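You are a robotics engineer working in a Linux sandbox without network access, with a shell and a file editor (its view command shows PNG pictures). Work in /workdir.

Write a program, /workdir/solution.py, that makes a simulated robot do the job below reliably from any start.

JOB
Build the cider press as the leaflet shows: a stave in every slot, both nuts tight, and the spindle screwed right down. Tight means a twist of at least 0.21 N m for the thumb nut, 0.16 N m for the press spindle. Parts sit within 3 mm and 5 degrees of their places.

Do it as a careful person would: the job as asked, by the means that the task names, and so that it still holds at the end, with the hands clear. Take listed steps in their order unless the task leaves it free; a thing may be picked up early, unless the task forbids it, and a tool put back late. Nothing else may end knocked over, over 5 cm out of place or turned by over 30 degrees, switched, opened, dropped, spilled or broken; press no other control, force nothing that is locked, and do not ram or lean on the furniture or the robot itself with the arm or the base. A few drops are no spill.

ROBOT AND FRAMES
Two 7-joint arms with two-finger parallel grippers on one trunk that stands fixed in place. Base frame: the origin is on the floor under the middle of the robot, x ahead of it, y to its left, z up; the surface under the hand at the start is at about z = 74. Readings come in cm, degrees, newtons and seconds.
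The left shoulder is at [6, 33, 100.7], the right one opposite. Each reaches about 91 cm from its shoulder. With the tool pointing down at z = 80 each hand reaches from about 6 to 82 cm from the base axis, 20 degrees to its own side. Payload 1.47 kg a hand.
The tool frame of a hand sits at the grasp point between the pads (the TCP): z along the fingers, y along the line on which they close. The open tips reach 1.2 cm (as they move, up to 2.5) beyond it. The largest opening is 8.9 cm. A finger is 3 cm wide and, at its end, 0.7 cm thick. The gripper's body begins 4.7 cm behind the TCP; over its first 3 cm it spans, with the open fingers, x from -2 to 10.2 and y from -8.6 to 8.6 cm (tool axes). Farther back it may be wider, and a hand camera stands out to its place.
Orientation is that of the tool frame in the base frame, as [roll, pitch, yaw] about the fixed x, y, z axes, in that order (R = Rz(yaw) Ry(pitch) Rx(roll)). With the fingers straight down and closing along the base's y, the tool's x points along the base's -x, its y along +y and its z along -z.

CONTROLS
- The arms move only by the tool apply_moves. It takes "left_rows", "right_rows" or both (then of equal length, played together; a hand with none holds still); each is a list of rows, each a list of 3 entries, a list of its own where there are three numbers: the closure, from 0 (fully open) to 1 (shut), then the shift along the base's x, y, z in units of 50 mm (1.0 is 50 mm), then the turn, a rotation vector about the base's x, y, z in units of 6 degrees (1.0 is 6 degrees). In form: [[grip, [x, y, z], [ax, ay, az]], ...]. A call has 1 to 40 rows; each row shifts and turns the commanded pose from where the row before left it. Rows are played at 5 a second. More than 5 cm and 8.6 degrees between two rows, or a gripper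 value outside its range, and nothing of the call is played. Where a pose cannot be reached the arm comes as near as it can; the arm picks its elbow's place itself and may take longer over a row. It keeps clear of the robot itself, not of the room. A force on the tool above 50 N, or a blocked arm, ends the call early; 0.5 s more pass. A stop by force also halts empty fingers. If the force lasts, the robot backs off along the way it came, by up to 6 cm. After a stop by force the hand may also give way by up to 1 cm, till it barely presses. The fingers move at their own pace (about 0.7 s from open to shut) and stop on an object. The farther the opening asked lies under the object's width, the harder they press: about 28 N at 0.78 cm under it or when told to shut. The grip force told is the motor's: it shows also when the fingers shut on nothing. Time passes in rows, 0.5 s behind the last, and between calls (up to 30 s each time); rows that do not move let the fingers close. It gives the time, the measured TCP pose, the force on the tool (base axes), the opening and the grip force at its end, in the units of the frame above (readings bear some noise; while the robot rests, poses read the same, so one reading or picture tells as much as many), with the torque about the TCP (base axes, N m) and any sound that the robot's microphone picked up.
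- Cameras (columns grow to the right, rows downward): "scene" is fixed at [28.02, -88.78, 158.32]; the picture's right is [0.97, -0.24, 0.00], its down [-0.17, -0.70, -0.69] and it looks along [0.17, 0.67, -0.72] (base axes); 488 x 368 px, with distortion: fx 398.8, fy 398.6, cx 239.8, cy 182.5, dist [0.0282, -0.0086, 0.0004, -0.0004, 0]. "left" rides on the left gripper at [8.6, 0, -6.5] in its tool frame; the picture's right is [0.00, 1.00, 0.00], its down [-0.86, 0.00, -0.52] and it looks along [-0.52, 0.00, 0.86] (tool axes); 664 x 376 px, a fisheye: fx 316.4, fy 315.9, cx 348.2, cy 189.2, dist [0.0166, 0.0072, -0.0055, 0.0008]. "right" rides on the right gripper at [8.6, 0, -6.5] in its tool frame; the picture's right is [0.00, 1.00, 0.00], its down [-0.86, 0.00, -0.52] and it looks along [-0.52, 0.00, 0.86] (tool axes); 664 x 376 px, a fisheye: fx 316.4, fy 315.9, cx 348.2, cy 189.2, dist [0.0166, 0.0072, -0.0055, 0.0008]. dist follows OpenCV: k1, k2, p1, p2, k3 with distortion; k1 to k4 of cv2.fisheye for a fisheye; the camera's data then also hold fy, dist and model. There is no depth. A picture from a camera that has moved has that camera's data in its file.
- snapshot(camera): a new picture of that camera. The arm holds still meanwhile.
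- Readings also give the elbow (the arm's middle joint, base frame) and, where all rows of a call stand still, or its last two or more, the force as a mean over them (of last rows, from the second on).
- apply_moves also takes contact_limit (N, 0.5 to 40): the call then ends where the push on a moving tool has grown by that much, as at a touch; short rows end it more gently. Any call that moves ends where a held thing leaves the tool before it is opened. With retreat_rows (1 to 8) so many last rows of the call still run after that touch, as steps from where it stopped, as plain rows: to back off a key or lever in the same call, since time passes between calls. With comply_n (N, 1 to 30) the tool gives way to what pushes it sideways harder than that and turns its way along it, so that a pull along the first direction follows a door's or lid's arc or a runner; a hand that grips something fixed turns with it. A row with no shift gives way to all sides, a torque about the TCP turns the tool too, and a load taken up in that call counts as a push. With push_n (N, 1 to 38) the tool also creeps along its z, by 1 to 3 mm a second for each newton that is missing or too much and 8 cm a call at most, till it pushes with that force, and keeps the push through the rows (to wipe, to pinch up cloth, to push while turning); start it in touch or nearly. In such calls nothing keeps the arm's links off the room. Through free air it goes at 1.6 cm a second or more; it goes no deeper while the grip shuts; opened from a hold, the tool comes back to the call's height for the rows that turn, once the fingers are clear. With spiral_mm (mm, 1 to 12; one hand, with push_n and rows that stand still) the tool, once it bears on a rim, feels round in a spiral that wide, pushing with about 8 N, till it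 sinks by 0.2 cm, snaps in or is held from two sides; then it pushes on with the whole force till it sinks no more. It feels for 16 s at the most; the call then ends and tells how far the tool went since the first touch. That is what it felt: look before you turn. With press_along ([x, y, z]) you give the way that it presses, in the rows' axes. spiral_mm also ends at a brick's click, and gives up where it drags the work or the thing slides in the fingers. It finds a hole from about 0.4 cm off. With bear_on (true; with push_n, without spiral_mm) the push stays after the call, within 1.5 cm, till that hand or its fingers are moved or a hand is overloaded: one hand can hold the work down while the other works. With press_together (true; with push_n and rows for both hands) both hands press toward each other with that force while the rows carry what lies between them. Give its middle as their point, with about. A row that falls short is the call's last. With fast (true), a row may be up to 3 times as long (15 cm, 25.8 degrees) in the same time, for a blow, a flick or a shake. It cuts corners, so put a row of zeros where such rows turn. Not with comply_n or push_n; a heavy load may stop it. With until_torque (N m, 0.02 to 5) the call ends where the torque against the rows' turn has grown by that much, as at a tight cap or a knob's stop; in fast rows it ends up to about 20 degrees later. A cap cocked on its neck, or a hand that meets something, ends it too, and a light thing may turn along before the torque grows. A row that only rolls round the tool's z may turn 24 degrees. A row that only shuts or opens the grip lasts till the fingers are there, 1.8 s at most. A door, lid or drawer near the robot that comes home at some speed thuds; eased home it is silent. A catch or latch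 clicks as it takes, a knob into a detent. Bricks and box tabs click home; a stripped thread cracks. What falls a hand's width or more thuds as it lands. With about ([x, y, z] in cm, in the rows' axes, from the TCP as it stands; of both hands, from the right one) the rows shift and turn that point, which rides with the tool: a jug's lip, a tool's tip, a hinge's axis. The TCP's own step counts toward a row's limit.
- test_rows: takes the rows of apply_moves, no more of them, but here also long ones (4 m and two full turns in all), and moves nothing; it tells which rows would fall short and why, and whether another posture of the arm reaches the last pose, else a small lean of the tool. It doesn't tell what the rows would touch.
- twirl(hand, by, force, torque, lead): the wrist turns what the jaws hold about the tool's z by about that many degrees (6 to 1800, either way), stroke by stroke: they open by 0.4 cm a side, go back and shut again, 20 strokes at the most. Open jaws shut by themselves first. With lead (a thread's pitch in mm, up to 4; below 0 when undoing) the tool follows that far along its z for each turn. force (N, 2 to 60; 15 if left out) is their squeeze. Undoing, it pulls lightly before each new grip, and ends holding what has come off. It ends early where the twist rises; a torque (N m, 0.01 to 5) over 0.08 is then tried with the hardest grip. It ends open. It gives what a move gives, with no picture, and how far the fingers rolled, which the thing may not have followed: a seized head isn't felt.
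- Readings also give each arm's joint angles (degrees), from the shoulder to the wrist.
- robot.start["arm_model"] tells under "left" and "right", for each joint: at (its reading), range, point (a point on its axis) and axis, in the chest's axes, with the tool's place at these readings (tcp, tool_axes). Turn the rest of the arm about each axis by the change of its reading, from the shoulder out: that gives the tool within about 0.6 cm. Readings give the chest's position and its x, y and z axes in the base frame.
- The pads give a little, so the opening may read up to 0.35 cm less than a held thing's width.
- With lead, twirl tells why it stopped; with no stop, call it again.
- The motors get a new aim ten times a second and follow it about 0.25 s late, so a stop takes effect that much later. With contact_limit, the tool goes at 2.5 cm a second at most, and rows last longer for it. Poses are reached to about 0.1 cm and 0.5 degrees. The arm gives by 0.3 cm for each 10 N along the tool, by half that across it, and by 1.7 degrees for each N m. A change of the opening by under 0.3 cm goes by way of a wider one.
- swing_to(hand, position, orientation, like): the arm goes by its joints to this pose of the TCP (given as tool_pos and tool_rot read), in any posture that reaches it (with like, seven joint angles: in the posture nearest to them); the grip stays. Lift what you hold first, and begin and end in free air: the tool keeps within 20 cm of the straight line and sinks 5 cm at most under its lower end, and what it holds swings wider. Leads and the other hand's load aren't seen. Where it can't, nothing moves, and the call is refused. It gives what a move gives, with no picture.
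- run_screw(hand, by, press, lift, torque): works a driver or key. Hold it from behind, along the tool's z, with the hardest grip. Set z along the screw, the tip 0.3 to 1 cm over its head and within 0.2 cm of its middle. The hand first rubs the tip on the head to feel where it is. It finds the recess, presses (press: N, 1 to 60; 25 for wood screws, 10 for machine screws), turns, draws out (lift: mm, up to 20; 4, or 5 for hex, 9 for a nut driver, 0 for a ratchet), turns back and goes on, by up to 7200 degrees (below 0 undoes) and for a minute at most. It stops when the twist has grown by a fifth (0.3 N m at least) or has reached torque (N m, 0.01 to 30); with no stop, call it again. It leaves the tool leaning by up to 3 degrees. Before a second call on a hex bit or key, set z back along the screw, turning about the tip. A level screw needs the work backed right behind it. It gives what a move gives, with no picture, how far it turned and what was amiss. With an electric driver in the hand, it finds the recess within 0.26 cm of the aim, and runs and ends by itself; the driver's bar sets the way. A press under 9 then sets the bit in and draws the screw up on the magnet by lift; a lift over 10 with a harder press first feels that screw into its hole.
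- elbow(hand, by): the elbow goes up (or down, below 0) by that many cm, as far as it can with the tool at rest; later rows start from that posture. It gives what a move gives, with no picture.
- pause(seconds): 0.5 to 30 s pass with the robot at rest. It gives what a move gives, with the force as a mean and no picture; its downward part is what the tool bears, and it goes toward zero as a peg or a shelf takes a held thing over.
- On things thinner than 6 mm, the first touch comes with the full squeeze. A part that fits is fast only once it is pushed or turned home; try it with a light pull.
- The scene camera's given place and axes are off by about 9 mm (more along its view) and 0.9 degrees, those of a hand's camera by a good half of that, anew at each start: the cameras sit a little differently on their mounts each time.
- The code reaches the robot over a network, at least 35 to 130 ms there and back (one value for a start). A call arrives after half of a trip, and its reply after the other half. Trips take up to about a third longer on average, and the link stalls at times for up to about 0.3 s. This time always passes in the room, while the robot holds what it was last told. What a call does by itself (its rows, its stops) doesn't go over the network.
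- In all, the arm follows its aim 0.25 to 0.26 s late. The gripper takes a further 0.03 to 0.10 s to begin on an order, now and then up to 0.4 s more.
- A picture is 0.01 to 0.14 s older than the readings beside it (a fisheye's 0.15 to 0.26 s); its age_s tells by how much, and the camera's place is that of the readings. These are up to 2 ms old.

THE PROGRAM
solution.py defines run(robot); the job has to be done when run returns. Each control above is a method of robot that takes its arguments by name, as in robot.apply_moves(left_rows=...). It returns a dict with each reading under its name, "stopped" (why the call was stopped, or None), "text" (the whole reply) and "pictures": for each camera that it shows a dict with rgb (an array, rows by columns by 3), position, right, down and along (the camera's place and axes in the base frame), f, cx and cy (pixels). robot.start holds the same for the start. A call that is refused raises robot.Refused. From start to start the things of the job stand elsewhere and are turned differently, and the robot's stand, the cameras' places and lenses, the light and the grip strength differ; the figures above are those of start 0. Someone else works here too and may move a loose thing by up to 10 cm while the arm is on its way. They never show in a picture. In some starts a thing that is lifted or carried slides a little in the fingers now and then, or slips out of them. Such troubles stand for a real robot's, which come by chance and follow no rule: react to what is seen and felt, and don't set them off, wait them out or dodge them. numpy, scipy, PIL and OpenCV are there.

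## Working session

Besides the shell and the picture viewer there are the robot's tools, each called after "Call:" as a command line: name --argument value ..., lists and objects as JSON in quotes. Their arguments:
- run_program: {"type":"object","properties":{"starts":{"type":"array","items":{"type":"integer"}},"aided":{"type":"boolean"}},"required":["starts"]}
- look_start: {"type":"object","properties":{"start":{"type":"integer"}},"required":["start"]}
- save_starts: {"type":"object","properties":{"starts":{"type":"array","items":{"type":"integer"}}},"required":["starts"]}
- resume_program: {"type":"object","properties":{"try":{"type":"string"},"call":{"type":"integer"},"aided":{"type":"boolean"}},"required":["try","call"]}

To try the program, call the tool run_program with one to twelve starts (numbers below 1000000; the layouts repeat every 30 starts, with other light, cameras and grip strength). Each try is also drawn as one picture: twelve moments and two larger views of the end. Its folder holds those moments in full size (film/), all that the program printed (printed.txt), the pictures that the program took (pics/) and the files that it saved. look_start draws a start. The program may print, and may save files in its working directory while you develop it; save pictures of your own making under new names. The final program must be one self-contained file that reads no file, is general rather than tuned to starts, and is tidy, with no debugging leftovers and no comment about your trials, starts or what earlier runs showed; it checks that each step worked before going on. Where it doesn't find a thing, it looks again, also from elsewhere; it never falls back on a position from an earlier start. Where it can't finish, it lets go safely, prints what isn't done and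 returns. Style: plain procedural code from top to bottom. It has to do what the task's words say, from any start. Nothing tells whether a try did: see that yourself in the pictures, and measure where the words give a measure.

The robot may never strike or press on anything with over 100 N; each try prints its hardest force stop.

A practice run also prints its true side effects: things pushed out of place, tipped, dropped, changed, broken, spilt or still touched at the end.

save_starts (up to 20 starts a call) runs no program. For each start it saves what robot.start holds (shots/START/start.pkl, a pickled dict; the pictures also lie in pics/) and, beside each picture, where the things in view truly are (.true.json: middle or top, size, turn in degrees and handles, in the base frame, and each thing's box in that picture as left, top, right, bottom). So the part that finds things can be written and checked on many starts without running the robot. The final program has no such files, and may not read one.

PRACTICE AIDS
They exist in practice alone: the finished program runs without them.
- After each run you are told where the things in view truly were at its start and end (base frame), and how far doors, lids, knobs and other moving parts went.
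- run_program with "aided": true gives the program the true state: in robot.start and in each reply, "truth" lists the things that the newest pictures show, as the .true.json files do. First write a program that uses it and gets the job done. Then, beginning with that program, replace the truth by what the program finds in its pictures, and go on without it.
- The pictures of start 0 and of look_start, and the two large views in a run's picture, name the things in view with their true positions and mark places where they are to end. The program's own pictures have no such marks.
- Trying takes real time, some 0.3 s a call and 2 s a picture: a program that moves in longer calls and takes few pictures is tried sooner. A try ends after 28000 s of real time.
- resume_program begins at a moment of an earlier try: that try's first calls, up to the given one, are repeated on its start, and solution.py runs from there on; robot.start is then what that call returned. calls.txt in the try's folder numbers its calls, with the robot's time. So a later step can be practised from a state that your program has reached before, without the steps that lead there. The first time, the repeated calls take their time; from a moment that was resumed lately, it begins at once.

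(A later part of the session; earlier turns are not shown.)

```bash
cd /workdir; cat src/10_head.py src/20_shapes.py src/25_motion.py
```

```text
"""Builds the cider press of the leaflet with two arms and their hand cameras.

Lengths are in cm and angles in degrees. A pose is a 4 x 4 matrix in the base frame. A part's own frame
has its origin in the middle of its underside, with z along its upright axis.
"""
import contextlib
import functools
import itertools

import cv2
import numpy as np
from scipy import ndimage
from scipy.spatial.transform import Rotation

HANDS = {'left': 1, 'right': -1}
UP = np.array([0., 0., 1.])
TABLE = 74.
FULL_OPEN = 8.9
TRAVEL_MARGIN = 1.3

state = {}


class Trouble(Exception):
    """The work cannot go on; the text says what was seen or felt."""


class Mishap(Trouble):
    """A step did not work, but may be tried again."""


# ---------------------------------------------------------------- poses

def shift(x=0., y=0., z=0.):
    pose = np.eye(4)
    pose[:3, 3] = x, y, z
    return pose


def turn(x=0., y=0., z=0.):
    """The pose of a rotation vector."""
    pose = np.eye(4)
    pose[:3, :3] = Rotation.from_rotvec([x, y, z], degrees=True).as_matrix()
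    return pose


def nudge(six):
    return shift(*six[:3]) @ turn(*six[3:6])


def inv(pose):
    return np.linalg.inv(pose)


def apply(pose, points):
    return np.asarray(points) @ pose[:3, :3].T + pose[:3, 3]


def rotvec(pose):
    return Rotation.from_matrix(pose[:3, :3]).as_rotvec(degrees=True)


def angle_of(pose):
    return np.linalg.norm(rotvec(pose))


def heading(vector):
    return np.degrees(np.arctan2(vector[1], vector[0]))


def pointing_down(yaw, pitch=0.):
    """A tool orientation. At yaw 0 the camera is on the robot's side; a negative pitch raises it."""
    return turn(z=yaw) @ turn(y=-pitch) @ np.diag([-1., 1., -1., 1.])


def lean_and_yaw(tool):
    """Splits a tool orientation into a lean from the vertical (a rotation vector) and a yaw."""
    axis = np.cross(-UP, tool[:3, 2])
    size = np.linalg.norm(axis)
    lean = axis / max(size, 1e-9) * np.degrees(np.arctan2(size, -tool[2, 2]))
    return lean, heading((turn(*-lean) @ tool)[:, 1]) - 90


def shoulder(hand):
    return np.array([6., 33. * HANDS[hand], 100.7])


def wrist_roll(hand, tool):
    """The tool's yaw from the arm's direction, 0 to 360: about the last joint's angle plus 180."""
    return HANDS[hand] * (lean_and_yaw(tool)[1] - heading(tool[:3, 3] - shoulder(hand))) % 360


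def spare_reach(hand, tool):
    """How far the pose lies inside the arm's reach; negative if it is too far out or too close."""
    wrist = tool[:3, 3] - 24.7 * tool[:3, 2] - shoulder(hand)
    along = wrist @ tool[:3, 2]
    span = np.hypot(np.sqrt(max(wrist @ wrist - along ** 2, 0.)) - 7.6, along)
    return min(64.2 - span, span - 23.)


# ---------------------------------------------------------------- shapes

def disc(radius, low, high, bore=0., lobes=0., at=(0., 0.), bevel=(0., 0.)):
    """An upright cylinder, bevelled below and above. A solid of no height is only an outline, such as a hole's."""
    return dict(radius=radius, bore=bore, lobes=lobes, low=low, high=high, pose=shift(*at), bevel=bevel)


def block(half_x, half_y, low, high, at=(0., 0.), yaw=0.):
    return dict(half=np.array([half_x, half_y]), low=low, high=high, pose=turn(z=yaw) @ shift(*at), bevel=(0., 0.))


def rim(solid, radius, spacing):
    """Points round a solid's plan, and the outward normals there."""
    if 'half' in solid:
        points, normals = [], []
        for normal in np.array([[1., 0], [0, 1], [-1, 0], [0, -1]]):
            side = normal[::-1] * solid['half']
            count = max(2, int(2 * np.abs(side).sum() / spacing))
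            points += [normal * solid['half'] + side * t for t in np.arange(1 - count, count, 2) / (count + .5)]
            normals += [normal] * count
    else:
        angle = np.linspace(0, 2 * np.pi, max(12, int(2 * np.pi * radius / spacing)), endpoint=False)
        out = np.c_[np.cos(angle), np.sin(angle)]
        points = out * (radius + solid['lobes'] * np.cos(6 * angle))[:, None]
        normals = points + out[:, ::-1] * [-1, 1] * (6 * solid['lobes'] * np.sin(6 * angle))[:, None]
        normals /= np.linalg.norm(normals, axis=1)[:, None]
    return np.pad(points, ((0, 0), (0, 1))), np.pad(normals, ((0, 0), (0, 1)))


def edges_of(solid, spacing):
    """Rows of point, direction and the normals of the two faces that meet there."""
    rows = []
    flat = solid['low'] == solid['high']
    face = -UP if flat and solid['low'] == 0 else UP
    under, over = solid['bevel']
    for point, normal in zip(*rim(solid, solid.get('radius'), spacing)):
        along = np.cross(UP, normal)
        rows.append([point + UP * solid['high'] - over * (UP + normal), along, face, face if flat else normal])
        if not flat:
            rows.append([point + UP * solid['low'] + under * (UP - normal), along, -UP, normal])
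    if solid.get('bore'):
        for point, normal in zip(*rim(solid, solid['bore'], spacing)):
            for z, end in (solid['high'], UP), (solid['low'], -UP):
                rows.append([point + UP * z, np.cross(UP, normal), end, end])
    if 'half' in solid:
        for z in np.arange(solid['low'] + spacing, solid['high'] - spacing / 2, 2 * spacing):
            for x, y in (1, 1), (1, -1), (-1, 1), (-1, -1):
                rows.append([[*(solid['half'] * [x, y]), z], UP, [x, 0, 0], [0, y, 0]])
    rows = np.array(rows) @ solid['pose'][:3, :3].T
    rows[:, 0] += solid['pose'][:3, 3]
    return rows


def inside(solid, points):
    local = apply(inv(solid['pose']), points)
    level = (local[..., 2] > solid['low']) & (local[..., 2] < solid['high'])
    if 'half' in solid:
        return level & (np.abs(local[..., :2]) < solid['half']).all(-1)
    radius = np.hypot(local[..., 0], local[..., 1])
    return level & (radius < solid['radius'] - solid['lobes']) & (radius >= solid['bore'])


def cloud(solid, spacing):
    """Points all through a solid, its edges included."""
    half = solid['half'] if 'half' in solid else [solid['radius'] + solid['lobes']] * 2
    spans = (-half[0], half[0]), (-half[1], half[1]), (solid['low'], solid['high'])
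    fewest = (2, 2, 2) if 'half' in solid else (7, 7, 2)
    axes = [np.linspace(a, b, int(np.clip((b - a) / spacing + 2, least, 20))) for (a, b), least in zip(spans, fewest)]
    points = np.stack(np.meshgrid(*axes), -1).reshape(-1, 3)
    if 'radius' in solid:
        radius = np.maximum(np.hypot(points[:, 0], points[:, 1]), 1e-9)
        points[:, :2] *= (np.minimum(radius, half[0]) / radius)[:, None]
    return apply(solid['pose'], points)


def shape(solids, period, tint, spacing=.4, bulk=()):
    """period: the turn after which the thing looks the same (0 if it is round); bulk: solids with no clear edges."""
    edges = np.concatenate([edges_of(solid, spacing) for solid in solids])
    solids = [solid for solid in (*solids, *bulk) if solid['high'] > solid['low']]
    faces = []
    for solid in solids:
        ring = .6 * rim(solid, (solid.get('radius', 0) + solid.get('bore', 0)) / 1.2, 4 * spacing)[0]
        faces.append(apply(solid['pose'], ring + UP * solid['high']))
    widest = max(solids, key=lambda solid: solid.get('radius') or solid['half'].max())
    return dict(solids=solids, edges=edges, faces=np.concatenate(faces), period=period, tint=tint, spacing=spacing,
                clouds=[cloud(solid, 1.3) for solid in solids], widest=widest,
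                middle=UP * (widest['low'] + widest['high']) / 2)


def upper_part(model, low):
    """The model with only those edges and outlines that lie above low."""
    return dict(model, edges=model['edges'][model['edges'][:, 0, 2] > low],
                solids=[solid for solid in model['solids'] if solid['high'] > low])


def middle_of(thing):
    return apply(thing['pose'], thing['model']['middle'])


def points_of(thing):
    return np.concatenate(thing['model']['clouds'])


def upside_down(model):
    return shift(*model['middle']) @ turn(x=180) @ shift(*-model['middle'])


def occupied(points, things):
    """Which of the points lie inside one of the things."""
    taken = np.zeros(points.shape[:-1], bool)
    for thing in things:
        local = apply(inv(thing['pose']), points)
        for solid in thing['model']['solids']:
            taken |= inside(solid, local)
    return taken


def rack_shape(full):
    """A rack with a stave standing at each of the given places."""
    solids = [block(6.3, 4.8, 0, 2.42)]
    for at in RACK_PLACES:
        solids.append(block(1.18, .48, 2.42, 10.6, at) if at in full else block(1.3, .6, 2.42, 2.42, at))
    return shape(solids, 180 if len(full) in (0, 6) else 360, 'wood', .7)


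def leaflet_shape():
    """It is found by the foot of its sloping sheet; as an obstacle it is a flight of steps."""
    foot = shape([dict(block(5., 21., -.1, 0), pose=turn(y=-61) @ shift(5.))], 120, 'white', 1.)
    steps = [block(13 - .6 * k, 21.3, 0, 2.2 * (k + 1), (13 + .6 * k, 0)) for k in range(12)]
    return dict(foot, edges=foot['edges'][foot['edges'][:, 0, 2] < 8], clouds=[cloud(step, 30.) for step in steps])


def fingertip(width):
    """How far the tips reach beyond the TCP at this opening."""
    return np.sqrt(5.5 ** 2 - (width / 2 - .9) ** 2) - 3


def finger_solids(width):
    tip = fingertip(width)
    return [block(1.5, thick / 2, low, high, (0, side * (width + thick) / 2))
            for side in (-1, 1) for thick, low, high in ((.7, tip - 1, tip), (1.3, -2, tip - 1))]


def knuckle_solids(width):
    return [block(.8, .5, -6, -1.9 - .65 * step, (0, side * min(width / 2 + 1.8 + .95 * step, 8.1)))
            for side in (-1, 1) for step in range(4)]


HAND_BODY = [block(2.3, 5.2, -8.5, -4.7), block(3.7, 5.2, -15, -8.5), block(1.3, 1.7, -15, -8.5, (-4.3, 0)),
             block(4.4, 2., -10, -6., (6.8, 0)), disc(5.5, -28, -15)]
CAMERA_MOUNT = shift(8.6, 0, -6.5) @ turn(z=90) @ turn(x=-31.13)
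DECK = 4.8
POST = 10.4
STUD_TOP = 18.6
SPINDLE_START = 14.25
RACK_PLACES = [(x, y) for y in (-2.9, 2.9) for x in (-4., 0., 4.)]
SLOTS = [block(.52, 1.22, DECK, DECK, (6, 0), 30 * k) for k in range(12)]
POSTS = [disc(radius, low, high, at=(0, side * POST))
         for side in (-1, 1) for radius, low, high in ((.8, 3, 15), (.39, 15, STUD_TOP))]
CASTING = [disc(8.5, 0, DECK - .05), block(1.9, 12., 0, 2.5), block(12.5, .8, 0, 3.5)]
CASTING += [block(10.5, 1., 0, 1.5, yaw=yaw) for yaw in (-37, 37)]
# Limits of log(red / green), log(green / blue) and log(green), each less the table's.
TINTS = {
    'table': ((-.1, -.15, -1), (.07, .15, .8)),
    'red': ((.4, -.3, -3), (3, .4, .3)),
    'wood': ((.17, -.02, -1.8), (.9, .9, .5)),
    'brown': ((.2, -.1, -2.5), (.9, .6, -.25)),
    'black': ((-.15, -.4, -4), (.35, .15, -.5)),
    'brass': ((.1, .25, -1.6), (.9, 3, .6)),
    'white': ((.05, -.25, -.5), (.35, .05, .7)),
}
SHAPES = {
    'deck': shape(SLOTS, 30, 'red', .5, CASTING[:1]),
    'base': shape(SLOTS + POSTS, 180, 'red', .5, CASTING),
    'leaflet': leaflet_shape(),
    'plate': shape([disc(5.21, 0, 1.43, bevel=(.18, 0)), disc(.78, 1.43, 6.1, bevel=(0, .07))], 0, 'wood'),
    'spacer': shape([disc(2.41, 0, 3.02, bore=.86, bevel=(.08, .04))], 0, 'brown', .3),
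    'thrust block': shape([disc(1.86, 0, 2.6), disc(.87, 0, 0)], 0, 'black', .3, [disc(.5, 2.6, 3.2)]),
    'stave': shape([block(1.18, .48, 0, 9.6)], 180, 'wood', .22),
    'hoop': shape([disc(7.2, 0, 2.05, bore=5.6)], 0, 'red', .7),
    'beam': shape([block(12.2, 1.8, 0, 2.22), disc(1.6, 2.22, 2.6, bore=.74), disc(.74, 0, 0)]
                  + [disc(.455, z, z, at=(x, 0)) for x in (-POST, POST) for z in (0, 2.22)], 180, 'wood', .6),
    'nut': shape([disc(.39, 0, 0), disc(.82, 0, .5), disc(1.45, .5, 1.6, bore=.39, bevel=(.05, .04))], 0, 'brass', .25),
    'spindle': shape([disc(.55, .2, 5.), disc(1.27, 5., 6.37), disc(2.45, 6.37, 7.7, lobes=.24, bevel=(.06, .05))],
                     60, 'red', .3),
    'rack': rack_shape(RACK_PLACES),
    'arm base': shape([disc(9., 0, 38)], 0, 'white', 3.),
    'holder': shape([block(3.48, 3.48, 0, 4.62), block(.78, .78, 4.62, 4.62)], 90, 'wood', .6),
}

# What is seen of a part from above once it is in the press.
IN_PRESS = dict(SHAPES, stave=upper_part(SHAPES['stave'], 8.6), spindle=upper_part(SHAPES['spindle'], 6.4))

# ---------------------------------------------------------------- room to move

def height_map(margin, without=()):
    """The height of whatever stands on the table, grown by margin, in cells of a millimetre."""
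    heights = np.full((1500, 2000), TABLE, np.float32)
    clouds = [apply(thing['pose'], points) for thing in state['things']
              if not any(thing is other for other in without) for points in thing['model']['clouds']]
    for points in sorted(clouds, key=lambda points: points[:, 2].max()):
        outline = cv2.convexHull(np.round(points[:, 1::-1] * 10 + [1000, 100]).astype(np.int32))
        top = float(points[:, 2].max() + margin)
        cv2.fillConvexPoly(heights, outline, top)
        cv2.polylines(heights, [outline], True, top, max(1, int(20 * margin)))
    return heights


def map_cells(points):
    return tuple(np.clip(points[..., :2] * 10 + [100.5, 1000.5], 0, [1499, 1999]).astype(int).T)


def lift_needed(heights, pose, points):
    """How far points that ride with the pose must rise to be above the map; below 0 if they are."""
    points = apply(pose, points)
    return (heights[map_cells(points)] - points[:, 2]).max()


@functools.lru_cache(64)
def hand_points(*widths):
    """Points of the fingers and of the rest of the hand at these openings, in the tool frame."""
    fingers = [cloud(solid, .4) for width in widths for solid in finger_solids(width)]
    knuckles = [cloud(solid, 1.) for width in widths for solid in knuckle_solids(width)]
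    return np.concatenate(fingers), np.concatenate(knuckles + [cloud(solid, 1.4) for solid in HAND_BODY])


def forearm_points(hand, tool):
    """Points under the wrist and the forearm at their lowest, in the tool frame."""
    home = apply(inv(tool), shoulder(hand))
    wrist = np.r_[7.6 * home[:2] / np.hypot(*home[:2]), -24.7]
    elbow = (home + wrist) / 2 + tool[2, :3] * (np.sqrt(max(65 ** 2 - ((home - wrist) ** 2).sum(), 0)) / 2 - 5)
    line = wrist + np.linspace(0, .7, 12)[:, None] * (elbow - wrist)
    under = [turn(z=yaw)[:3, 0] * out - UP * drop for yaw in range(0, 360, 60) for out, drop in ((2.5, 6), (5.5, 3))]
    return (line[:, None] + np.array(under) @ tool[:3, :3]).reshape(-1, 3)


def sweep(hand, start, end, roll):
    """Poses from start to end, turning the way that the wrist's range allows; roll is the wrist's at the start."""
    side = HANDS[hand]
    (lean, yaw), end_lean = lean_and_yaw(start), lean_and_yaw(end)[0]
    yaw += side * 360 * round((roll - side * (yaw - heading(start[:3, 3] - shoulder(hand)))) / 360)
    end_yaw = heading(end[:3, 3] - shoulder(hand)) + side * wrist_roll(hand, end)
    turning = np.hypot(end_yaw - yaw, np.linalg.norm(end_lean - lean))
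    count = int(max(np.linalg.norm((end - start)[:3, 3]) / 1.3, turning / 4)) + 2
    return [shift(*(start + (end - start) * t)[:3, 3]) @ turn(*(lean + (end_lean - lean) * t))
            @ pointing_down(yaw + (end_yaw - yaw) * t) for t in np.linspace(0, 1, count)]


def sweeps(hand, start, end, roll):
    """The direct sweep, then some that bend aside over the table, and last one that leads by the middle."""
    direct = sweep(hand, start, end, roll)
    yield direct
    bends = []
    for distance, yaw in itertools.product((8, 16, 26), range(0, 360, 30)):
        place = start[:3, 3] + distance * turn(z=yaw)[:3, 0]
        pose = direct[int(len(direct) * distance / (distance + np.linalg.norm(end[:3, 3] - place) + 1e-6))]
        swing = heading(place - shoulder(hand)) - heading(pose[:3, 3] - shoulder(hand))
        if on_table(place, 3.):
            bends.append(shift(*place[:2], pose[2, 3]) @ turn(z=swing) @ shift(*-pose[:3, 3]) @ pose)
    for bend in bends + [shift(48, 22 * HANDS[hand], 100) @ pointing_down(180)]:
        yield sweep(hand, start, bend, roll) + sweep(hand, bend, end, wrist_roll(hand, bend))[1:]


def on_table(place, margin):
    """Whether a place lies within the part of the table on which the things stood."""
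    low, high = state['table']
    return (place[:2] > low + margin).all() and (place[:2] < high - margin).all()


def arch(hand, poses, heights, points):
    """The poses raised to the lowest arch that clears the map, or None if that is out of reach."""
    levels = [pose[2, 3] + max(lift_needed(heights, pose, np.r_[points, forearm_points(hand, pose)]), 0)
              for pose in poses]
    levels = ndimage.maximum_filter1d(levels, 5)
    levels = np.minimum(np.maximum.accumulate(levels), np.maximum.accumulate(levels[::-1])[::-1])
    raised = [shift(z=level - pose[2, 3]) @ pose for level, pose in zip(levels, poses)]
    return raised if min(spare_reach(hand, pose) for pose in raised) > -.5 else None


def route(hand, target):
    """Poses that lead to the target, or to the lowest clear pose above it.

    A load is carried low, round things rather than over them where that is not much farther.
    """
    held, start = state['held'].get(hand), tool_pose(hand)
    points = np.concatenate([*hand_points(opening(hand)), *([apply(held['grip'], points_of(held))] if held else [])])
    heights = np.maximum(height_map(TRAVEL_MARGIN, without=[held]), TABLE + 2)
    floor = min(start[2, 3], target[2, 3])
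    least, best = np.inf, None
    for poses in sweeps(hand, start, target, state['now'][hand + '_joint angles'][6] + 180):
        if held:
            poses = arch(hand, [shift(z=floor - pose[2, 3]) @ pose for pose in poses], heights, points)
        else:
            poses = arch(hand, poses, heights + 2, points) or arch(hand, poses, heights, points)
        if poses:
            places = np.array(poses)[:, :3, 3]
            cost = np.linalg.norm(np.diff(places[:, :2], axis=0), axis=1) @ (places[1:, 2] - floor + 3)
            if cost < least:
                least, best = cost, poses
            if not held:
                break
    if not best:
        raise Mishap('there is no clear way for the %s hand' % hand)
    end = shift(z=max(lift_needed(heights, target, np.r_[points, forearm_points(hand, target)]), 0)) @ target
    return best[:-1:2] + [best[-1], end]


# ---------------------------------------------------------------- moving

def call(name, **arguments):
    """Calls the robot, keeps its readings and follows what the hands hold."""
    try:
        reply = getattr(state['robot'], name)(**arguments)
    except state['robot'].Refused as refusal:
        raise Mishap('the robot refused: %s' % refusal)
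    state['now'].update(reply)
    for hand, part in list(state['held'].items()):
        part['pose'] = tool_pose(hand) @ part['grip']
        if opening(hand) < .5:
            del state['held'][hand]
            raise Mishap('the %s has slipped out of the fingers' % part['kind'])
    return reply


def tool_pose(hand):
    pose = shift(*state['now'][hand + '_tool_pos'])
    pose[:3, :3] = Rotation.from_euler('xyz', state['now'][hand + '_tool_rot'], degrees=True).as_matrix()
    return pose


def opening(hand):
    return state['now'][hand + '_gripper_width']


def still_rows(hand, count):
    return {hand + '_rows': [[state['closure'][hand], [0, 0, 0], [0, 0, 0]]] * count}


def set_fingers(hand, width):
    state['closure'][hand] = float(np.clip(1 - width / FULL_OPEN, 0, 1))
    call('apply_moves', **still_rows(hand, 3))


def move(hand, poses, step=1., rest=0, **options):
    """Takes the tool through the poses, step cm a row at most; gives the reason if it was stopped.

    Rows count from the commanded pose, which the tool meets only roughly. So that pose is kept track of, and
    pulled part of the way to each reading.
    """
    rows, last = [], state['aim'].pop(hand, tool_pose(hand))
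    for pose in poses:
        way, angle = (pose - last)[:3, 3], rotvec(pose @ inv(last))
        count = int(max(np.linalg.norm(way) / step, np.linalg.norm(angle) / 8.2)) + 1
        rows += [[state['closure'][hand], list(way / count / 5), list(angle / count / 6)]] * count
        last = pose
    rows += still_rows(hand, rest)[hand + '_rows']
    for first in range(0, len(rows), 40):
        stopped = call('apply_moves', **{hand + '_rows': rows[first:first + 40]}, **options)['stopped']
        if stopped:
            dev_note('stopped', stopped[:300] if 'as was asked' not in stopped else '')  # DEV
            return stopped
    error = inv(last) @ tool_pose(hand)
    if np.linalg.norm(error[:3, 3]) < .4 and 'push_n' not in options:
        state['aim'][hand] = last @ nudge(.3 * np.r_[error[:3, 3], rotvec(error)])
    return None


def rise(hand, height, **options):
    return move(hand, [shift(z=height) @ state['aim'].get(hand, tool_pose(hand))], **options)


def feel(name, hand, **arguments):
    """A call in which the robot chooses the tool's way itself."""
    state['aim'].pop(hand, None)
    return call(name, **arguments, **(dict(hand=hand) if name == 'twirl' else still_rows(hand, 5)))


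def travel(hand, target):
    poses, loaded = route(hand, target), hand in state['held']
    stopped = poses[0][2, 3] > tool_pose(hand)[2, 3] + .3 and move(hand, poses[:1], step=1. if loaded else 2.)
    stopped = stopped or move(hand, poses[1:-1], step=2.7) or move(hand, poses[-1:], step=2., rest=3)
    if stopped:
        raise Mishap('the %s hand was stopped on its way: %s' % (hand, stopped))
    error = inv(poses[-1]) @ tool_pose(hand)
    dev_note('joints', hand, state['now'][hand + '_joint angles'])  # DEV
    if np.linalg.norm(error[:3, 3]) > 1.5 or angle_of(error) > 5:
        dev_note('short', dev_six(poses[-1]), dev_six(error), state['now'][hand + '_joint angles'], [l for l in state['now']['text'].splitlines() if 'reach' in l])  # DEV
        raise Mishap('the %s hand fell short of its aim' % hand)


def park(hand):
    """Takes the hand aside, and the arm back into the plain posture, out of which it drifts as it works."""
    dev_note('park', hand, state['now'][hand + '_joint angles'])  # DEV
    pose = shift(55, 56 * HANDS[hand], 112) @ pointing_down(205 * HANDS[hand])
    try:
        travel(hand, pose)
    except Mishap:
        if np.linalg.norm((tool_pose(hand) - pose)[:3, 3]) > 12:
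            raise
    state['aim'].pop(hand, None)
    state['out'].discard(hand)
    call('swing_to', hand=hand, position=pose[:3, 3].tolist(), like=[-25, 14, 0, 74, 0, 92, 0],
         orientation=Rotation.from_matrix(pose[:3, :3]).as_euler('xyz', degrees=True).tolist())
    dev_note('   parked', state['now'][hand + '_joint angles'])  # DEV


def use(hand):
    """Clears the table of the other hand. An upper arm that has twisted would lose reach, so it is set right."""
    for other in state['out'] - {hand}:
        park(other)
    if abs(state['now'][hand + '_joint angles'][2]) > 35:
        park(hand)
    state['out'].add(hand)
```

```bash
cd /workdir; cat src/30_vision.py src/35_hunt.py
```

```text
# ---------------------------------------------------------------- seeing

def look(hand):
    """A picture from a hand at rest, with what is needed to measure in it."""
    picture = call('snapshot', camera=hand)['pictures'][hand]
    view = dict(picture, hand=hand, tool=tool_pose(hand), width=opening(hand))
    dev_keep(view)  # DEV
    return dict(view, tone=16 * np.sqrt(picture['rgb'].astype(np.float32) + 4))


def camera_pose(view):
    return view['tool'] @ state['mount'][view['hand']]


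def project(view, points, camera=None):
    """Where points of the base frame appear in a fisheye picture."""
    camera = camera_pose(view) if camera is None else camera
    local = (points - camera[:3, 3]) @ camera[:3, :3]
    off_axis = np.maximum(np.hypot(local[..., 0], local[..., 1]), 1e-9)
    angle = np.minimum(np.arctan2(off_axis, local[..., 2]), 1.4)
    scale = angle * np.polyval([*view['dist'][::-1], 1], angle ** 2) / off_axis
    return local[..., :2] * scale[..., None] * [view['f'], view['fy']] + [view['cx'], view['cy']]


def sample(image, pixels):
    pixels = pixels.astype(np.float32)
    return cv2.remap(image, pixels[..., 0], pixels[..., 1], cv2.INTER_LINEAR)


def clear_pixels(view):
    """1 where the picture shows the room, 0 at its border and behind the fingers."""
    if 'clear' not in view:
        rows, columns = np.indices(view['rgb'].shape[:2])
        clear = np.pad(np.ones_like(rows[3:-3, 3:-3], np.uint8), 3)
        clear[np.hypot(columns - view['cx'], rows - view['cy']) > 1.02 * view['f']] = 0
        for solid in finger_solids(view['width']) + knuckle_solids(view['width']):
            corners = project(view, apply(view['tool'], cloud(solid, 2.)))
            cv2.fillConvexPoly(clear, cv2.convexHull(np.round(corners).astype(np.int32)), 0)
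        view['clear'] = cv2.erode(clear, np.ones((5, 5), np.uint8)).astype(np.float32)
    return view['clear']


def visible_edges(model, eye):
    """Points and directions of the edges and outlines that are seen from eye, all in the thing's frame."""
    points, directions, first, second = model['edges'].transpose(1, 0, 2)
    sight = eye - points
    sight /= np.linalg.norm(sight, axis=1)[:, None]
    facing = np.maximum((sight * first).sum(1), (sight * second).sum(1)) > .12
    points, directions = list(points[facing]), list(directions[facing])
    for solid in model['solids']:
        if 'radius' in solid and not solid['lobes']:
            away = (eye - solid['pose'][:3, 3])[:2]
            if np.hypot(*away) > 1.3 * solid['radius']:
                for side in -1, 1:
                    angle = np.arctan2(away[1], away[0]) + side * np.arccos(solid['radius'] / np.hypot(*away))
                    foot = solid['pose'][:3, 3] + solid['radius'] * np.array([np.cos(angle), np.sin(angle), 0])
                    heights = np.arange(solid['low'] + .4, solid['high'] - .3, 1.5 * model['spacing'])
                    points += [foot + UP * z for z in heights]
                    directions += [UP] * len(heights)
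    points, directions = np.reshape(points, (-1, 3)), np.reshape(directions, (-1, 3))
    sight = eye - points
    sight /= np.linalg.norm(sight, axis=1)[:, None]
    rays = points[:, None] + sight[:, None] * np.arange(.3, 12, .4)[:, None]
    hidden = occupied(rays, [dict(model=model, pose=np.eye(4))]).any(1)
    return points[~hidden], directions[~hidden]


def match_edges(view, model, pose, reach):
    """Looks for the picture's edge within reach pixels of each edge point of the model."""
    points, directions = visible_edges(model, (inv(pose) @ camera_pose(view))[:3, 3])
    pixels = project(view, apply(pose, points))
    along = project(view, apply(pose, points + .01 * directions)) - pixels
    along /= np.maximum(np.linalg.norm(along, axis=1), 1e-9)[:, None]
    shown = sample(clear_pixels(view), np.r_[pixels, [[0, 0]]][None])[0, :-1] > .99
    points, pixels, along = points[shown], pixels[shown], along[shown]
    normals = along[:, ::-1] * [1, -1]
    if not len(points):
        return points, pixels, normals, np.zeros(0), np.zeros(0, bool)
    steps = np.arange(-reach - 2, reach + 2.01, .25)
    lines = pixels[:, None] + normals[:, None] * steps[:, None]
    profiles = sum(sample(view['tone'], lines + along[:, None] * side) for side in (-1, 0, 1)) / 3
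    slope = 4 * np.linalg.norm(ndimage.gaussian_filter1d(profiles, 2.8, axis=1, order=1, mode='nearest'), axis=2)
    peaks = slope * (slope >= ndimage.maximum_filter1d(slope, 3, axis=1))
    best = (peaks * np.exp(-.5 * (steps / reach) ** 2))[:, 8:-8].argmax(1) + 8
    row = np.arange(len(points))
    before, top, after = slope[row, best - 1], slope[row, best], slope[row, best + 1]
    offsets = steps[best] + .25 * np.clip((before - after) / (2 * (before - 2 * top + after) - 1e-9), -1, 1)
    return points, pixels + normals * offsets[:, None], normals, offsets, peaks[row, best] > 5


def pixel_rates(view, points, normals, axes):
    """How fast points move along their normals in the picture as they shift along and turn about axes."""
    moved = project(view, points + .01 * axes[:3, :3].T[:, None]) - project(view, points)
    rates = 100 * (moved * normals).sum(2).T
    return np.c_[rates, np.radians(np.cross(apply(inv(axes), points), rates))]


def adjust(things, views, freedoms, reaches=(6, 4, 2.5, 1.5, 1.5), axes=None, mounts=False, guesses=None):
    """Moves the things, and with mounts the cameras on their hands, till their edges meet the pictures'.

    A freedom says how far a thing may be off: three shifts and three turns, in its own frame or in axes.
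    guesses gives, view by view, where the first thing seems to be.
    """
    scale = np.concatenate([*freedoms, np.tile([.5, .5, .5, .5, .5, .5], 2) * mounts])
    slots = {hand: 6 * (len(things) + k) for k, hand in enumerate(HANDS)}
    total = np.zeros(len(scale))
    for reach in reaches:
        rows, gaps = [], []
        for k, thing in enumerate(things):
            for number, view in enumerate(views):
                start = guesses[number] if guesses and reach == reaches[0] else thing['pose']
                points, pixels, normals, _, seen = match_edges(view, thing['model'], start, reach)
                points, pixels, normals = apply(thing['pose'], points[seen]), pixels[seen], normals[seen]
                row = np.zeros((len(points), len(scale)))
                row[:, 6 * k:6 * k + 6] = pixel_rates(view, points, normals, thing['pose'] if axes is None else axes)
                if mounts:
                    row[:, slots[view['hand']]:][:, :6] = -pixel_rates(view, points, normals, camera_pose(view))
                rows.append(row * scale)
                gaps.append(((pixels - project(view, points)) * normals).sum(1))
        rows, gaps, step = np.concatenate(rows), np.concatenate(gaps), np.zeros(len(scale))
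        for width in np.geomspace(2 * reach, max(.4, reach / 5), 8):
            weighted = rows.T / (1 + ((gaps - rows @ step) / width) ** 2)
            step = np.linalg.solve(weighted @ rows + np.eye(len(scale)), weighted @ gaps - total)
        total += step
        for k, thing in enumerate(things):
            frame = thing['pose'] if axes is None else axes
            thing['pose'] = frame @ nudge((step * scale)[6 * k:]) @ inv(frame) @ thing['pose']
        for hand, slot in slots.items():
            state['mount'][hand] = state['mount'][hand] @ nudge((step * scale)[slot:])


def fit(model, pose, views, freedom, **options):
    """Refines one pose; gives it and how well the pictures bear it out."""
    thing = dict(model=model, pose=pose)
    adjust([thing], views, [freedom], **options)
    return thing['pose'], support(model, thing['pose'], views)


def best_of(model, poses, views):
    return max(poses, key=lambda pose: support(model, pose, views))


def edge_hits(model, pose, views, known=()):
    """For each edge point of the model that no known thing hides, whether it lies on an edge in the picture."""
    hits = []
    for view in views:
        eye = camera_pose(view)[:3, 3]
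        near = max(.9, .06 * view['f'] / np.linalg.norm(eye - pose[:3, 3]))
        points, _, _, offsets, seen = match_edges(view, model, pose, 2 * near)
        rays = eye + (apply(pose, points) - eye)[:, None] * np.linspace(.5, .985, 25)[:, None]
        hits += list((seen & (np.abs(offsets) < near))[~occupied(rays, known).any(1)])
    return np.array(hits)


def support(model, pose, views, known=()):
    hits = edge_hits(model, pose, views, known)
    return hits.sum() / max(len(hits), .2 * len(model['edges']))


def plane(xs, ys, z):
    return np.stack([*np.meshgrid(xs, ys, indexing='ij'), np.full((len(xs), len(ys)), z)], -1).astype(np.float32)


def table_tone(views):
    """The colour of the table top in these pictures: that of the greener half of it."""
    points = plane(np.arange(44., 76.), np.arange(-45., 45.), TABLE)
    tones = np.concatenate([sample(view['tone'], project(view, points))[sample(clear_pixels(view),
                            project(view, points)) > .99] for view in views])
    green = tones[:, 1] / tones[:, 0]
    return np.median(tones[green > np.median(green)], 0)


def has_tint(tones, hand, tint):
    """Which pixels have the named colour, judged against the table's in the same camera."""
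    red, green, blue = np.moveaxis(2 * np.log(np.maximum(tones, 1) / state['table tone'][hand]), -1, 0)
    looks = np.stack([red - green, green - blue, green], -1)
    return ((looks > TINTS[tint][0]) & (looks < TINTS[tint][1])).all(-1)


def from_above(views, xs, ys, z, tint):
    """The level z as the pictures show it: its edges, with their angles doubled, and where it has the tint."""
    points = plane(xs, ys, z)
    edges = colour = count = 0
    for view in views:
        pixels = project(view, points)
        cell = (xs[1] - xs[0]) * view['f'] / max(camera_pose(view)[2, 3] - z, 5.)
        plan = sample(cv2.GaussianBlur(view['tone'], (0, 0), max(.4 * cell, .5)), pixels)
        clear = cv2.erode(sample(clear_pixels(view), pixels), np.ones((3, 3))) > .99
        doubled = ((cv2.Sobel(plan, -1, 0, 1) + 1j * cv2.Sobel(plan, -1, 1, 0)) ** 2).sum(2) / 64
        edges = edges + clear * doubled / (np.abs(doubled) + 10 ** 2)
        colour = colour + clear * has_tint(plan, view['hand'], tint)
        count = count + clear
    count = np.maximum(count, min(len(views), 2))
    return (edges / count).astype(np.complex64), (colour / count).astype(np.float32)


def candidates(model, views, centre, half):
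    """The five likeliest poses of a thing that stands on the table within half of centre, each with a score."""
    points, directions = visible_edges(model, 500 * UP)
    level = np.flatnonzero(np.abs(directions[:, 2]) < .3)
    level = level[np.linspace(0, len(level) - 1, min(len(level), 110)).astype(int)]
    normals = np.exp(-2j * np.radians(heading(directions[level].T) + 90))
    points = np.r_[points[level], model['faces']] + TABLE * UP
    radius = np.hypot(points[:, 0], points[:, 1]).max()
    step = np.clip(radius / 28, .2, .6)
    margin = int(radius / step) + 2
    xs, ys = [c + step * np.arange(-int(h / step) - margin, int(h / step) + margin + 1) for c, h in zip(centre, half)]
    heights = np.round(points[:, 2] / (2 * step)) * 2 * step
    fields = {z: from_above(views, xs, ys, points[heights == z, 2].mean(), model['tint']) for z in set(heights)}
    period = max(model['period'], 1)
    yaws = np.arange(-period / 2, period / 2, np.degrees(1.6 * step / radius))
    scores = []
    for yaw in yaws:
        cells = np.round(apply(turn(z=yaw), points)[:, :2] / step).astype(int) + margin
        windows = [np.s_[i:i + len(xs) - 2 * margin, j:j + len(ys) - 2 * margin] for i, j in cells]
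        turned = (normals * np.exp(-2j * np.radians(yaw))).astype(np.complex64)
        edges = sum((fields[z][0][window] * normal).real for z, window, normal in zip(heights, windows, turned))
        colour = sum(fields[z][1][window] for z, window in list(zip(heights, windows))[len(level):])
        scores.append(edges / len(level) * (.1 + colour / len(model['faces'])))
    best, turned = np.max(scores, 0), np.argmax(scores, 0)
    peaks = np.argwhere(best == ndimage.maximum_filter(best, int(2.5 / step)))
    peaks = sorted(peaks.tolist(), key=lambda cell: -best[tuple(cell)])[:5]
    return [(best[i, j], shift(xs[i + margin], ys[j + margin], TABLE) @ turn(z=yaws[turned[i, j]])) for i, j in peaks]


# ---------------------------------------------------------------- seeing a part that lies anyhow

def fresh_clues(view, tint, known):
    """A picture's edges (angles doubled) and its pixels of the tint, less what known things or the floor explain."""
    tone = cv2.GaussianBlur(view['tone'], (0, 0), .7)
    lines, cover = np.ones_like(clear_pixels(view)), np.full_like(clear_pixels(view), .5)
    table = cv2.erode(has_tint(tone, view['hand'], 'table') * clear_pixels(view), np.ones((7, 7)))
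    if table.any():
        cv2.fillConvexPoly(cover, cv2.convexHull(cv2.findNonZero(table)), 1)
    for thing in known:
        points, directions = visible_edges(thing['model'], (inv(thing['pose']) @ camera_pose(view))[:3, 3])
        ends = points[:, None] + directions[:, None] * thing['model']['spacing'] * [[-.7], [.7]]
        cv2.polylines(lines, np.round(project(view, apply(thing['pose'], ends))).astype(np.int32), False, 0, 3)
        for points in thing['model']['clouds'] if thing['model']['tint'] == tint else []:
            outline = cv2.convexHull(np.round(project(view, apply(thing['pose'], points))).astype(np.int32))
            cv2.fillConvexPoly(cover, outline, .6)
    doubled = ((cv2.Sobel(tone, -1, 1, 0) + 1j * cv2.Sobel(tone, -1, 0, 1)) ** 2).sum(2) / 64
    edges = lines * doubled / (np.abs(doubled) + 10 ** 2)
    colour = cover * has_tint(tone, view['hand'], tint)
    return (np.dstack([edges.real, edges.imag, colour]) * clear_pixels(view)[..., None]).astype(np.float32)


def likeness(poses, edges, body, views, clues):
    """Scores many poses at once by the clues along these edges and at these points inside the part."""
    turns, places, count = poses[:, :3, :3], poses[:, None, :3, 3], len(edges)
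    points = np.r_[edges[:, 0], edges[:, 0] + .05 * edges[:, 1], body] @ turns.transpose(0, 2, 1) + places
    sharp = shown = colour = 0
    for view, clue in zip(views, clues):
        eyes = ((camera_pose(view)[:3, 3] - places) @ turns)[:, 0]
        facing = np.maximum(*[eyes @ edges[:, face].T - (edges[:, 0] * edges[:, face]).sum(1) for face in (2, 3)]) > 2
        pixels = project(view, points)
        found = sample(clue, pixels)
        along = (pixels[:, count:2 * count] - pixels[:, :count]) @ [1, 1j]
        across = -along ** 2 / (np.abs(along) ** 2 + 1e-9)
        sharp += (facing * (found[:, :count, 0] * across.real + found[:, :count, 1] * across.imag)).sum(1)
        shown += facing.sum(1)
        colour += found[:, 2 * count:, 2].mean(1) / len(views)
    return (.03 + sharp / np.maximum(shown, 1)) * colour ** 2


def many_poses(turns, places):
    poses = np.tile(np.eye(4), (len(turns), 1, 1))
    poses[:, :3, :3], poses[:, :3, 3] = turns.as_matrix(), places
    return poses


def scatter(body, views, clues, known, centre, half):
    """Many poses that put the body on free places where the pictures have its tint; half of them lie square."""
    random, count = state['random'], 30000
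    spots = random.uniform([*(centre[:2] - half), TABLE], [*(centre[:2] + half), TABLE + 23], (600, 1000, 3))
    votes = sum(sample(clue[..., 2], project(view, spots)) for view, clue in zip(views, clues)).ravel()
    best = np.argsort(-votes)[:count]
    spots = spots.reshape(-1, 3)[best]
    weights = ~occupied(spots, known) * votes[best].astype(float) ** 6 + 1e-9
    angles = random.uniform(-180, 180, (count, 3))
    angles[::2, :2] = 90 * np.round(angles[::2, :2] / 90)
    turns = Rotation.from_euler('zyz', angles, degrees=True)
    places = random.choice(spots, count, p=weights / weights.sum())
    return many_poses(turns, places - turns.apply(random.choice(body, count)))


def hunt(model, views, known, centre, half):
    """The likeliest poses of a part that lies anyhow within half of centre: the best of many are bred on."""
    random = state['random']
    clues = [fresh_clues(view, model['tint'], known) for view in views]
    body = random.uniform(model['edges'][:, 0].min(0), model['edges'][:, 0].max(0), (1000, 3))
    body = body[inside(model['widest'], body)][:16] - model['middle']
    edges = random.permutation(model['edges'])[:48]
    edges[:, 0] -= model['middle']
    lever = np.sqrt(edges[:, 0].var(0).sum() - edges[:, 0].var(0))
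    poses, kin = scatter(body, views, clues, known, centre, half), 1
    for keep, blur in (600, 5), (300, 4), (150, 3), (100, 2.5), (60, 2), (40, 1.5), (30, 1.5), (20, 1), (12, 1), (5, 1):
        poses[:, 2, 3] = np.maximum(poses[:, 2, 3], TABLE - (poses[:, 2, :3] @ edges[:, 0].T).min(1))
        blurred = [cv2.GaussianBlur(clue, (0, 0), blur) for clue in clues]
        scores = np.concatenate([likeness(some, edges, body, views, blurred) for some in np.array_split(poses, 15)])
        best = np.arange(0, len(poses), kin) + scores.reshape(-1, kin).argmax(1)
        best = best[np.argsort(-scores[best])[:keep]]
        winners, kin = poses[best], 24
        noise = (random.normal(size=(keep, kin, 6)) * np.linspace(0, blur / 9, kin)[:, None]).reshape(-1, 6)
        poses = np.repeat(winners, kin, 0) @ many_poses(Rotation.from_rotvec(noise[:, 3:] / lever), noise[:, :3])
    dev_note('hunt scores', scores[best])  # DEV
    return [pose @ shift(*-model['middle']) for pose in winners[scores[best] > .07]
            if occupied(apply(pose, body), known).mean() < .5]
```

```bash
cd /workdir; cat src/40_survey.py; cat dev/sv.py; cat dev/lib.py
```

```text
# ---------------------------------------------------------------- finding things

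INVENTORY = ['leaflet', 'rack', 'rack', 'beam', 'hoop', 'plate', 'spindle', 'spacer', 'thrust block', 'nut', 'nut']


def add_thing(kind, pose, **more):
    thing = dict(kind=kind, model=SHAPES[kind], pose=pose, status='standing', **more)
    state['things'].append(thing)
    return thing


def flat_freedom(model, shifted=1., turned=3.):
    return [shifted, shifted, 0, 0, 0, turned if model['period'] else 0]


def find(model, views, centre=(58, -5), half=(42, 68), own=(), expected=None):
    """The pose of a thing in the pictures, at a place that no other known thing takes; None if there is none."""
    taken = [thing for thing in state['things'] if not any(thing is other for other in own)]
    likely = [pose for score, pose in candidates(model, views, centre, half) if score > .2]
    best, found = .5, None
    for pose in likely if expected is None else [expected, *likely]:
        if occupied(apply(pose, model['faces'] - .7 * UP), taken).mean() > .25:
            continue
        pose, borne = fit(model, pose, views, flat_freedom(model), axes=shift(*pose[:3, 3]), reaches=(6, 4, 2.5, 1.5))
        dev_note('  candidate', round(borne, 2), dev_six(pose))  # DEV
        if borne > best + .02:
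            best, found = borne, pose
    return found


def overview(turn_number=0):
    """Pictures of the whole table from both hands; each further turn takes them from other places."""
    views = []
    for hand in sorted(HANDS, key=lambda hand: hand not in state['out']):
        use(hand)
        set_fingers(hand, 0)
        for x, y in (44, 40), (67, 38), (65, 10), (44, 10):
            x, y = x - 5 * (turn_number % 2), y + 7 * min(turn_number, 1) * (-1) ** turn_number
            travel(hand, shift(x, y * HANDS[hand], 112) @ pointing_down(180 - 10 * HANDS[hand], -28))
            views.append(look(hand))
    return views


def find_base(views):
    """Finds the base by its slots, and sets the cameras' mounts roughly right on it."""
    deck = dict(model=SHAPES['deck'], pose=candidates(SHAPES['deck'], views, (58, 0), (32, 35))[0][1])
    guesses = [find(deck['model'], [view], deck['pose'][:2, 3], (2.5, 2.5)) for view in views]
    showing = [view for view, guess in zip(views, guesses) if guess is not None]
    if {view['hand'] for view in showing} != set(HANDS):
        return None
    guesses = [guess @ turn(z=30 * round(rotvec(inv(guess) @ deck['pose'])[2] / 30))
               for guess in guesses if guess is not None]
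    adjust([deck], showing, [flat_freedom(deck['model'])], (2.5, 4, 3, 2, 1.5), mounts=True, guesses=guesses)
    poses = [deck['pose'] @ turn(z=yaw) for yaw in range(-90, 90, 30)]
    return add_thing('base', best_of(SHAPES['base'], poses, views))


def find_leaflet(views):
    """The leaflet's foot shows where it stands; sliding the model along that finds its ends."""
    model = SHAPES['leaflet']
    score, foot = candidates(model, views, (80, 0), (25, 25))[0]
    foot = fit(model, foot, views, flat_freedom(model))[0]
    return best_of(model, [foot @ shift(y=y) for y in np.arange(-12, 12, .3)], views) if score > .4 else None


def views_round(hand, centre, nearest):
    """Pictures of a point from all round, from nearest cm away or as little more as there is room."""
    use(hand)
    set_fingers(hand, 0)
    heights, points = height_map(2.), np.concatenate(hand_points(0))
    outward, rolls = heading(centre - shoulder(hand)), (50, 115, 180, 245, 310)
    views = []
    for roll in rolls[::-1] if wrist_roll(hand, tool_pose(hand)) > 180 else rolls:
        yaw = outward + HANDS[hand] * roll
        for lean, distance, pitch in itertools.product((0, 20, 40), nearest + np.arange(0, 13, 4), (0, -15, 15, -30)):
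            tool = turn(*lean * turn(z=outward)[:3, :3] @ [0, -1, 0]) @ pointing_down(yaw, pitch)
            tool = shift(*(centre - apply(tool @ CAMERA_MOUNT, [0, -.15 * distance, distance]))) @ tool
            if spare_reach(hand, tool) > 1 and lift_needed(heights, tool, points) < 0:
                with contextlib.suppress(Mishap):
                    travel(hand, tool)
                    views.append(look(hand))
                break
    return views


def landmarks():
    return [thing for thing in state['things'] if thing['kind'] not in ('arm base', 'leaflet')]


def calibrate(views, reaches):
    """Fits the cameras' mounts and all things found so far to the pictures at once."""
    adjust(landmarks(), views, [flat_freedom(thing['model']) for thing in landmarks()], reaches, mounts=True)


def survey():
    """Finds everything on the table and calibrates both hand cameras on it."""
    missing = list(INVENTORY)
    for turn_number in range(3):
        views = overview(turn_number)
        state['table tone'] = {hand: table_tone([view for view in views if view['hand'] == hand]) for hand in HANDS}
        state['base'] = state['base'] or find_base(views)
        if state['base']:
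            for kind in list(missing):
                dev_note('find', kind)  # DEV
                pose = find_leaflet(views) if kind == 'leaflet' else find(SHAPES[kind], views)
                if pose is not None:
                    add_thing(kind, pose)
                    missing.remove(kind)
                    calibrate(views, (5, 3, 2))
            if not missing:
                break
    else:
        raise Trouble('not found: ' + (', '.join(missing) if state['base'] else 'the base'))
    holder = find(SHAPES['holder'], views)
    if holder is not None:
        add_thing('holder', holder)
    for hand in sorted(HANDS, key=lambda hand: hand not in state['out']):
        views += views_round(hand, apply(state['base']['pose'], [0, 0, DECK]), 19)
    calibrate(views, (6, 4, 3, 2, 1.5, 1.5))
    dev_note('mounts', [np.r_[(inv(CAMERA_MOUNT) @ m)[:3, 3], rotvec(inv(CAMERA_MOUNT) @ m)] for m in state['mount'].values()])  # DEV
    dev_note('things', [(t['kind'], np.r_[t['pose'][:2, 3], rotvec(t['pose'])[2]], round(support(t['model'], t['pose'], views), 2)) for t in state['things'][2:]])  # DEV
    if support(SHAPES['base'], state['base']['pose'], views) < .6:
        raise Trouble('the pictures of the base do not agree')
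    places = np.concatenate([apply(thing['pose'], thing['model']['edges'][:, 0])[:, :2] for thing in landmarks()])
    state['table'] = places.min(0), places.max(0)
    for rack in [thing for thing in landmarks() if thing['kind'] == 'rack']:
        rack['model'] = rack_shape([])
        for at in RACK_PLACES:
            add_thing('stave', rack['pose'] @ shift(*at, 1.), rack=rack, at=at)

# replays surveys: python3 dev/sv.py dz runs...
exec(open('/workdir/dev/lib.py').read())
def dev_note(*a): pass
dz=float(sys.argv[1])
for d in sys.argv[2:]:
    r=d.split('/')[-1]; V=[load(r,n) for n in range(1,19)]
    try: w=pickle.load(open(d+'/world.pkl','rb'))
    except OSError: w=None
    turns=[]
    def overview(n=0):
        turns.append(n); return [dict(v) for v in V[:8]]
    def views_round(hand,c,n): return [v for v in V[8:] if v['hand']==hand] if w else []
    state.clear(); state.update(things=[],base=None,out=set(HANDS),mount={h:CAMERA_MOUNT@shift(z=-dz*np.sign((inv(CAMERA_MOUNT)@(w or V[-1])['mount'][h])[2,3])) for h in HANDS})
    for hand in HANDS: add_thing('arm base', shift(*shoulder(hand)[:2], TABLE))
    t0=time.time()
    try: survey()
    except Trouble as e: print(r,e,flush=True); continue
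    L=[t for t in landmarks() if t['kind']!='stave']
    for t in L:
        if t['kind']=='rack': t['model']=SHAPES['rack']
    err=w and max(min(np.linalg.norm((t['pose']-o['pose'])[:3,3]) for o in w['things'] if o['kind']==t['kind']) for t in L)
    print(r,turns,len(L),'worst',np.round(err or 0,2),'least support %.2f'%min(support(t['model'],t['pose'],V[:8]) for t in L),[round((inv(CAMERA_MOUNT)@m)[2,3],2) for m in state['mount'].values()],'%.0fs'%(time.time()-t0),flush=True)
import sys,glob,pickle,time
import numpy as np
from scipy.optimize import least_squares
np.set_printoptions(precision=2,suppress=True,linewidth=200)
for f in sorted(glob.glob('/workdir/src/*.py')): exec(compile(open(f).read(),f,'exec'))
def dev_note(*a): print(*a)
def dev_keep(v): pass
np.set_printoptions(legacy='1.25')
sys.path.insert(0,'/workdir/dev')
from show import grid
NOM=shift(8.6,0,-6.5)@turn(z=90)@turn(x=-31.13)
def prep(v):
    v['tone']=(16*np.sqrt(v['rgb'].astype(np.float32)+4)).astype(np.float32); return v
def old(f):
    r=pickle.load(open('/workdir/runs/'+f+'.pkl','rb')); h,p=list(r['pictures'].items())[0]
    t=shift(*r[h+'_tool_pos']); t[:3,:3]=Rotation.from_euler('xyz',r[h+'_tool_rot'],degrees=True).as_matrix()
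    return prep(dict(p,hand=h,tool=t,width=r[h+'_gripper_width']))
def mount0():
    mr,br,ml,bl=pickle.load(open('/workdir/dev/cal2.pkl','rb')); mr=[-.38,-.19,-.49,-.01,-.22,.3]; state['mount']={'left':NOM@nudge(ml),'right':NOM@nudge(mr)}
def draw(v,model,pose,size=150,sc=3):
    P,px,n,off,seen=match_edges(v,model,pose,2); uv=project(v,apply(pose,P))
    c=project(v,apply(pose,model['middle'])) if not len(uv) else uv.mean(0); h=size//2
    m=np.clip(c,[h,h],[664-h,376-h]).astype(int)-h
    im=v['rgb'].copy(); im[clear_pixels(v)<.5]=im[clear_pixels(v)<.5]*.6+[0,0,70]
    im=cv2.resize(im[m[1]:m[1]+size,m[0]:m[0]+size],None,fx=sc,fy=sc,interpolation=cv2.INTER_CUBIC)
    for p,o,s in zip((uv-m+.5)*sc-.5,off,seen): cv2.circle(im,tuple(np.round(p).astype(int)),1,(0,0,255) if s and abs(o)<1 else (255,0,255),-1)
    return im
def six(T): return np.r_[T[:3,3],rotvec(T)]
def load(run,n):
    v=prep(pickle.load(open(glob.glob('/workdir/runs/%s*/v%03d.pkl'%(run,n))[0],'rb'))); state['mount']=dict(v['mount']); return v
def set_world(w):
    T=[dict(t) for t in w['things']]
    for t in T:
        t['model']=SHAPES[t['kind']] if t['kind']!='rack' else rack_shape([])
        if 'rack' in t and isinstance(t['rack'],int): t['rack']=T[t['rack']]
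    state.update(things=T,base=([t for t in T if t['kind']=='base']+[None])[0],mount=dict(w['mount']),held={h:T[i] for h,i in w['held'].items()},closure=dict(w['closure']),out=set(w['out']))
    state['table tone']=w['tone']
    fill(w)
def loadw(run,n):
    v=load(run,n); set_world(v['world']); return v
def fill(w):
    for t in state['things']: t.setdefault('status', 'installed' if 'home' in t else 'standing')
    P = np.concatenate([apply(t['pose'], t['model']['edges'][:, 0])[:, :2] for t in state['things'] if t['kind'] not in ('arm base', 'leaflet', 'stave')])
    state['table'] = w.get('table') or (P.min(0), P.max(0)); state['random'] = np.random.default_rng(0)
def dev_truth(*a): pass
def dev_six(T): return six(T)
```

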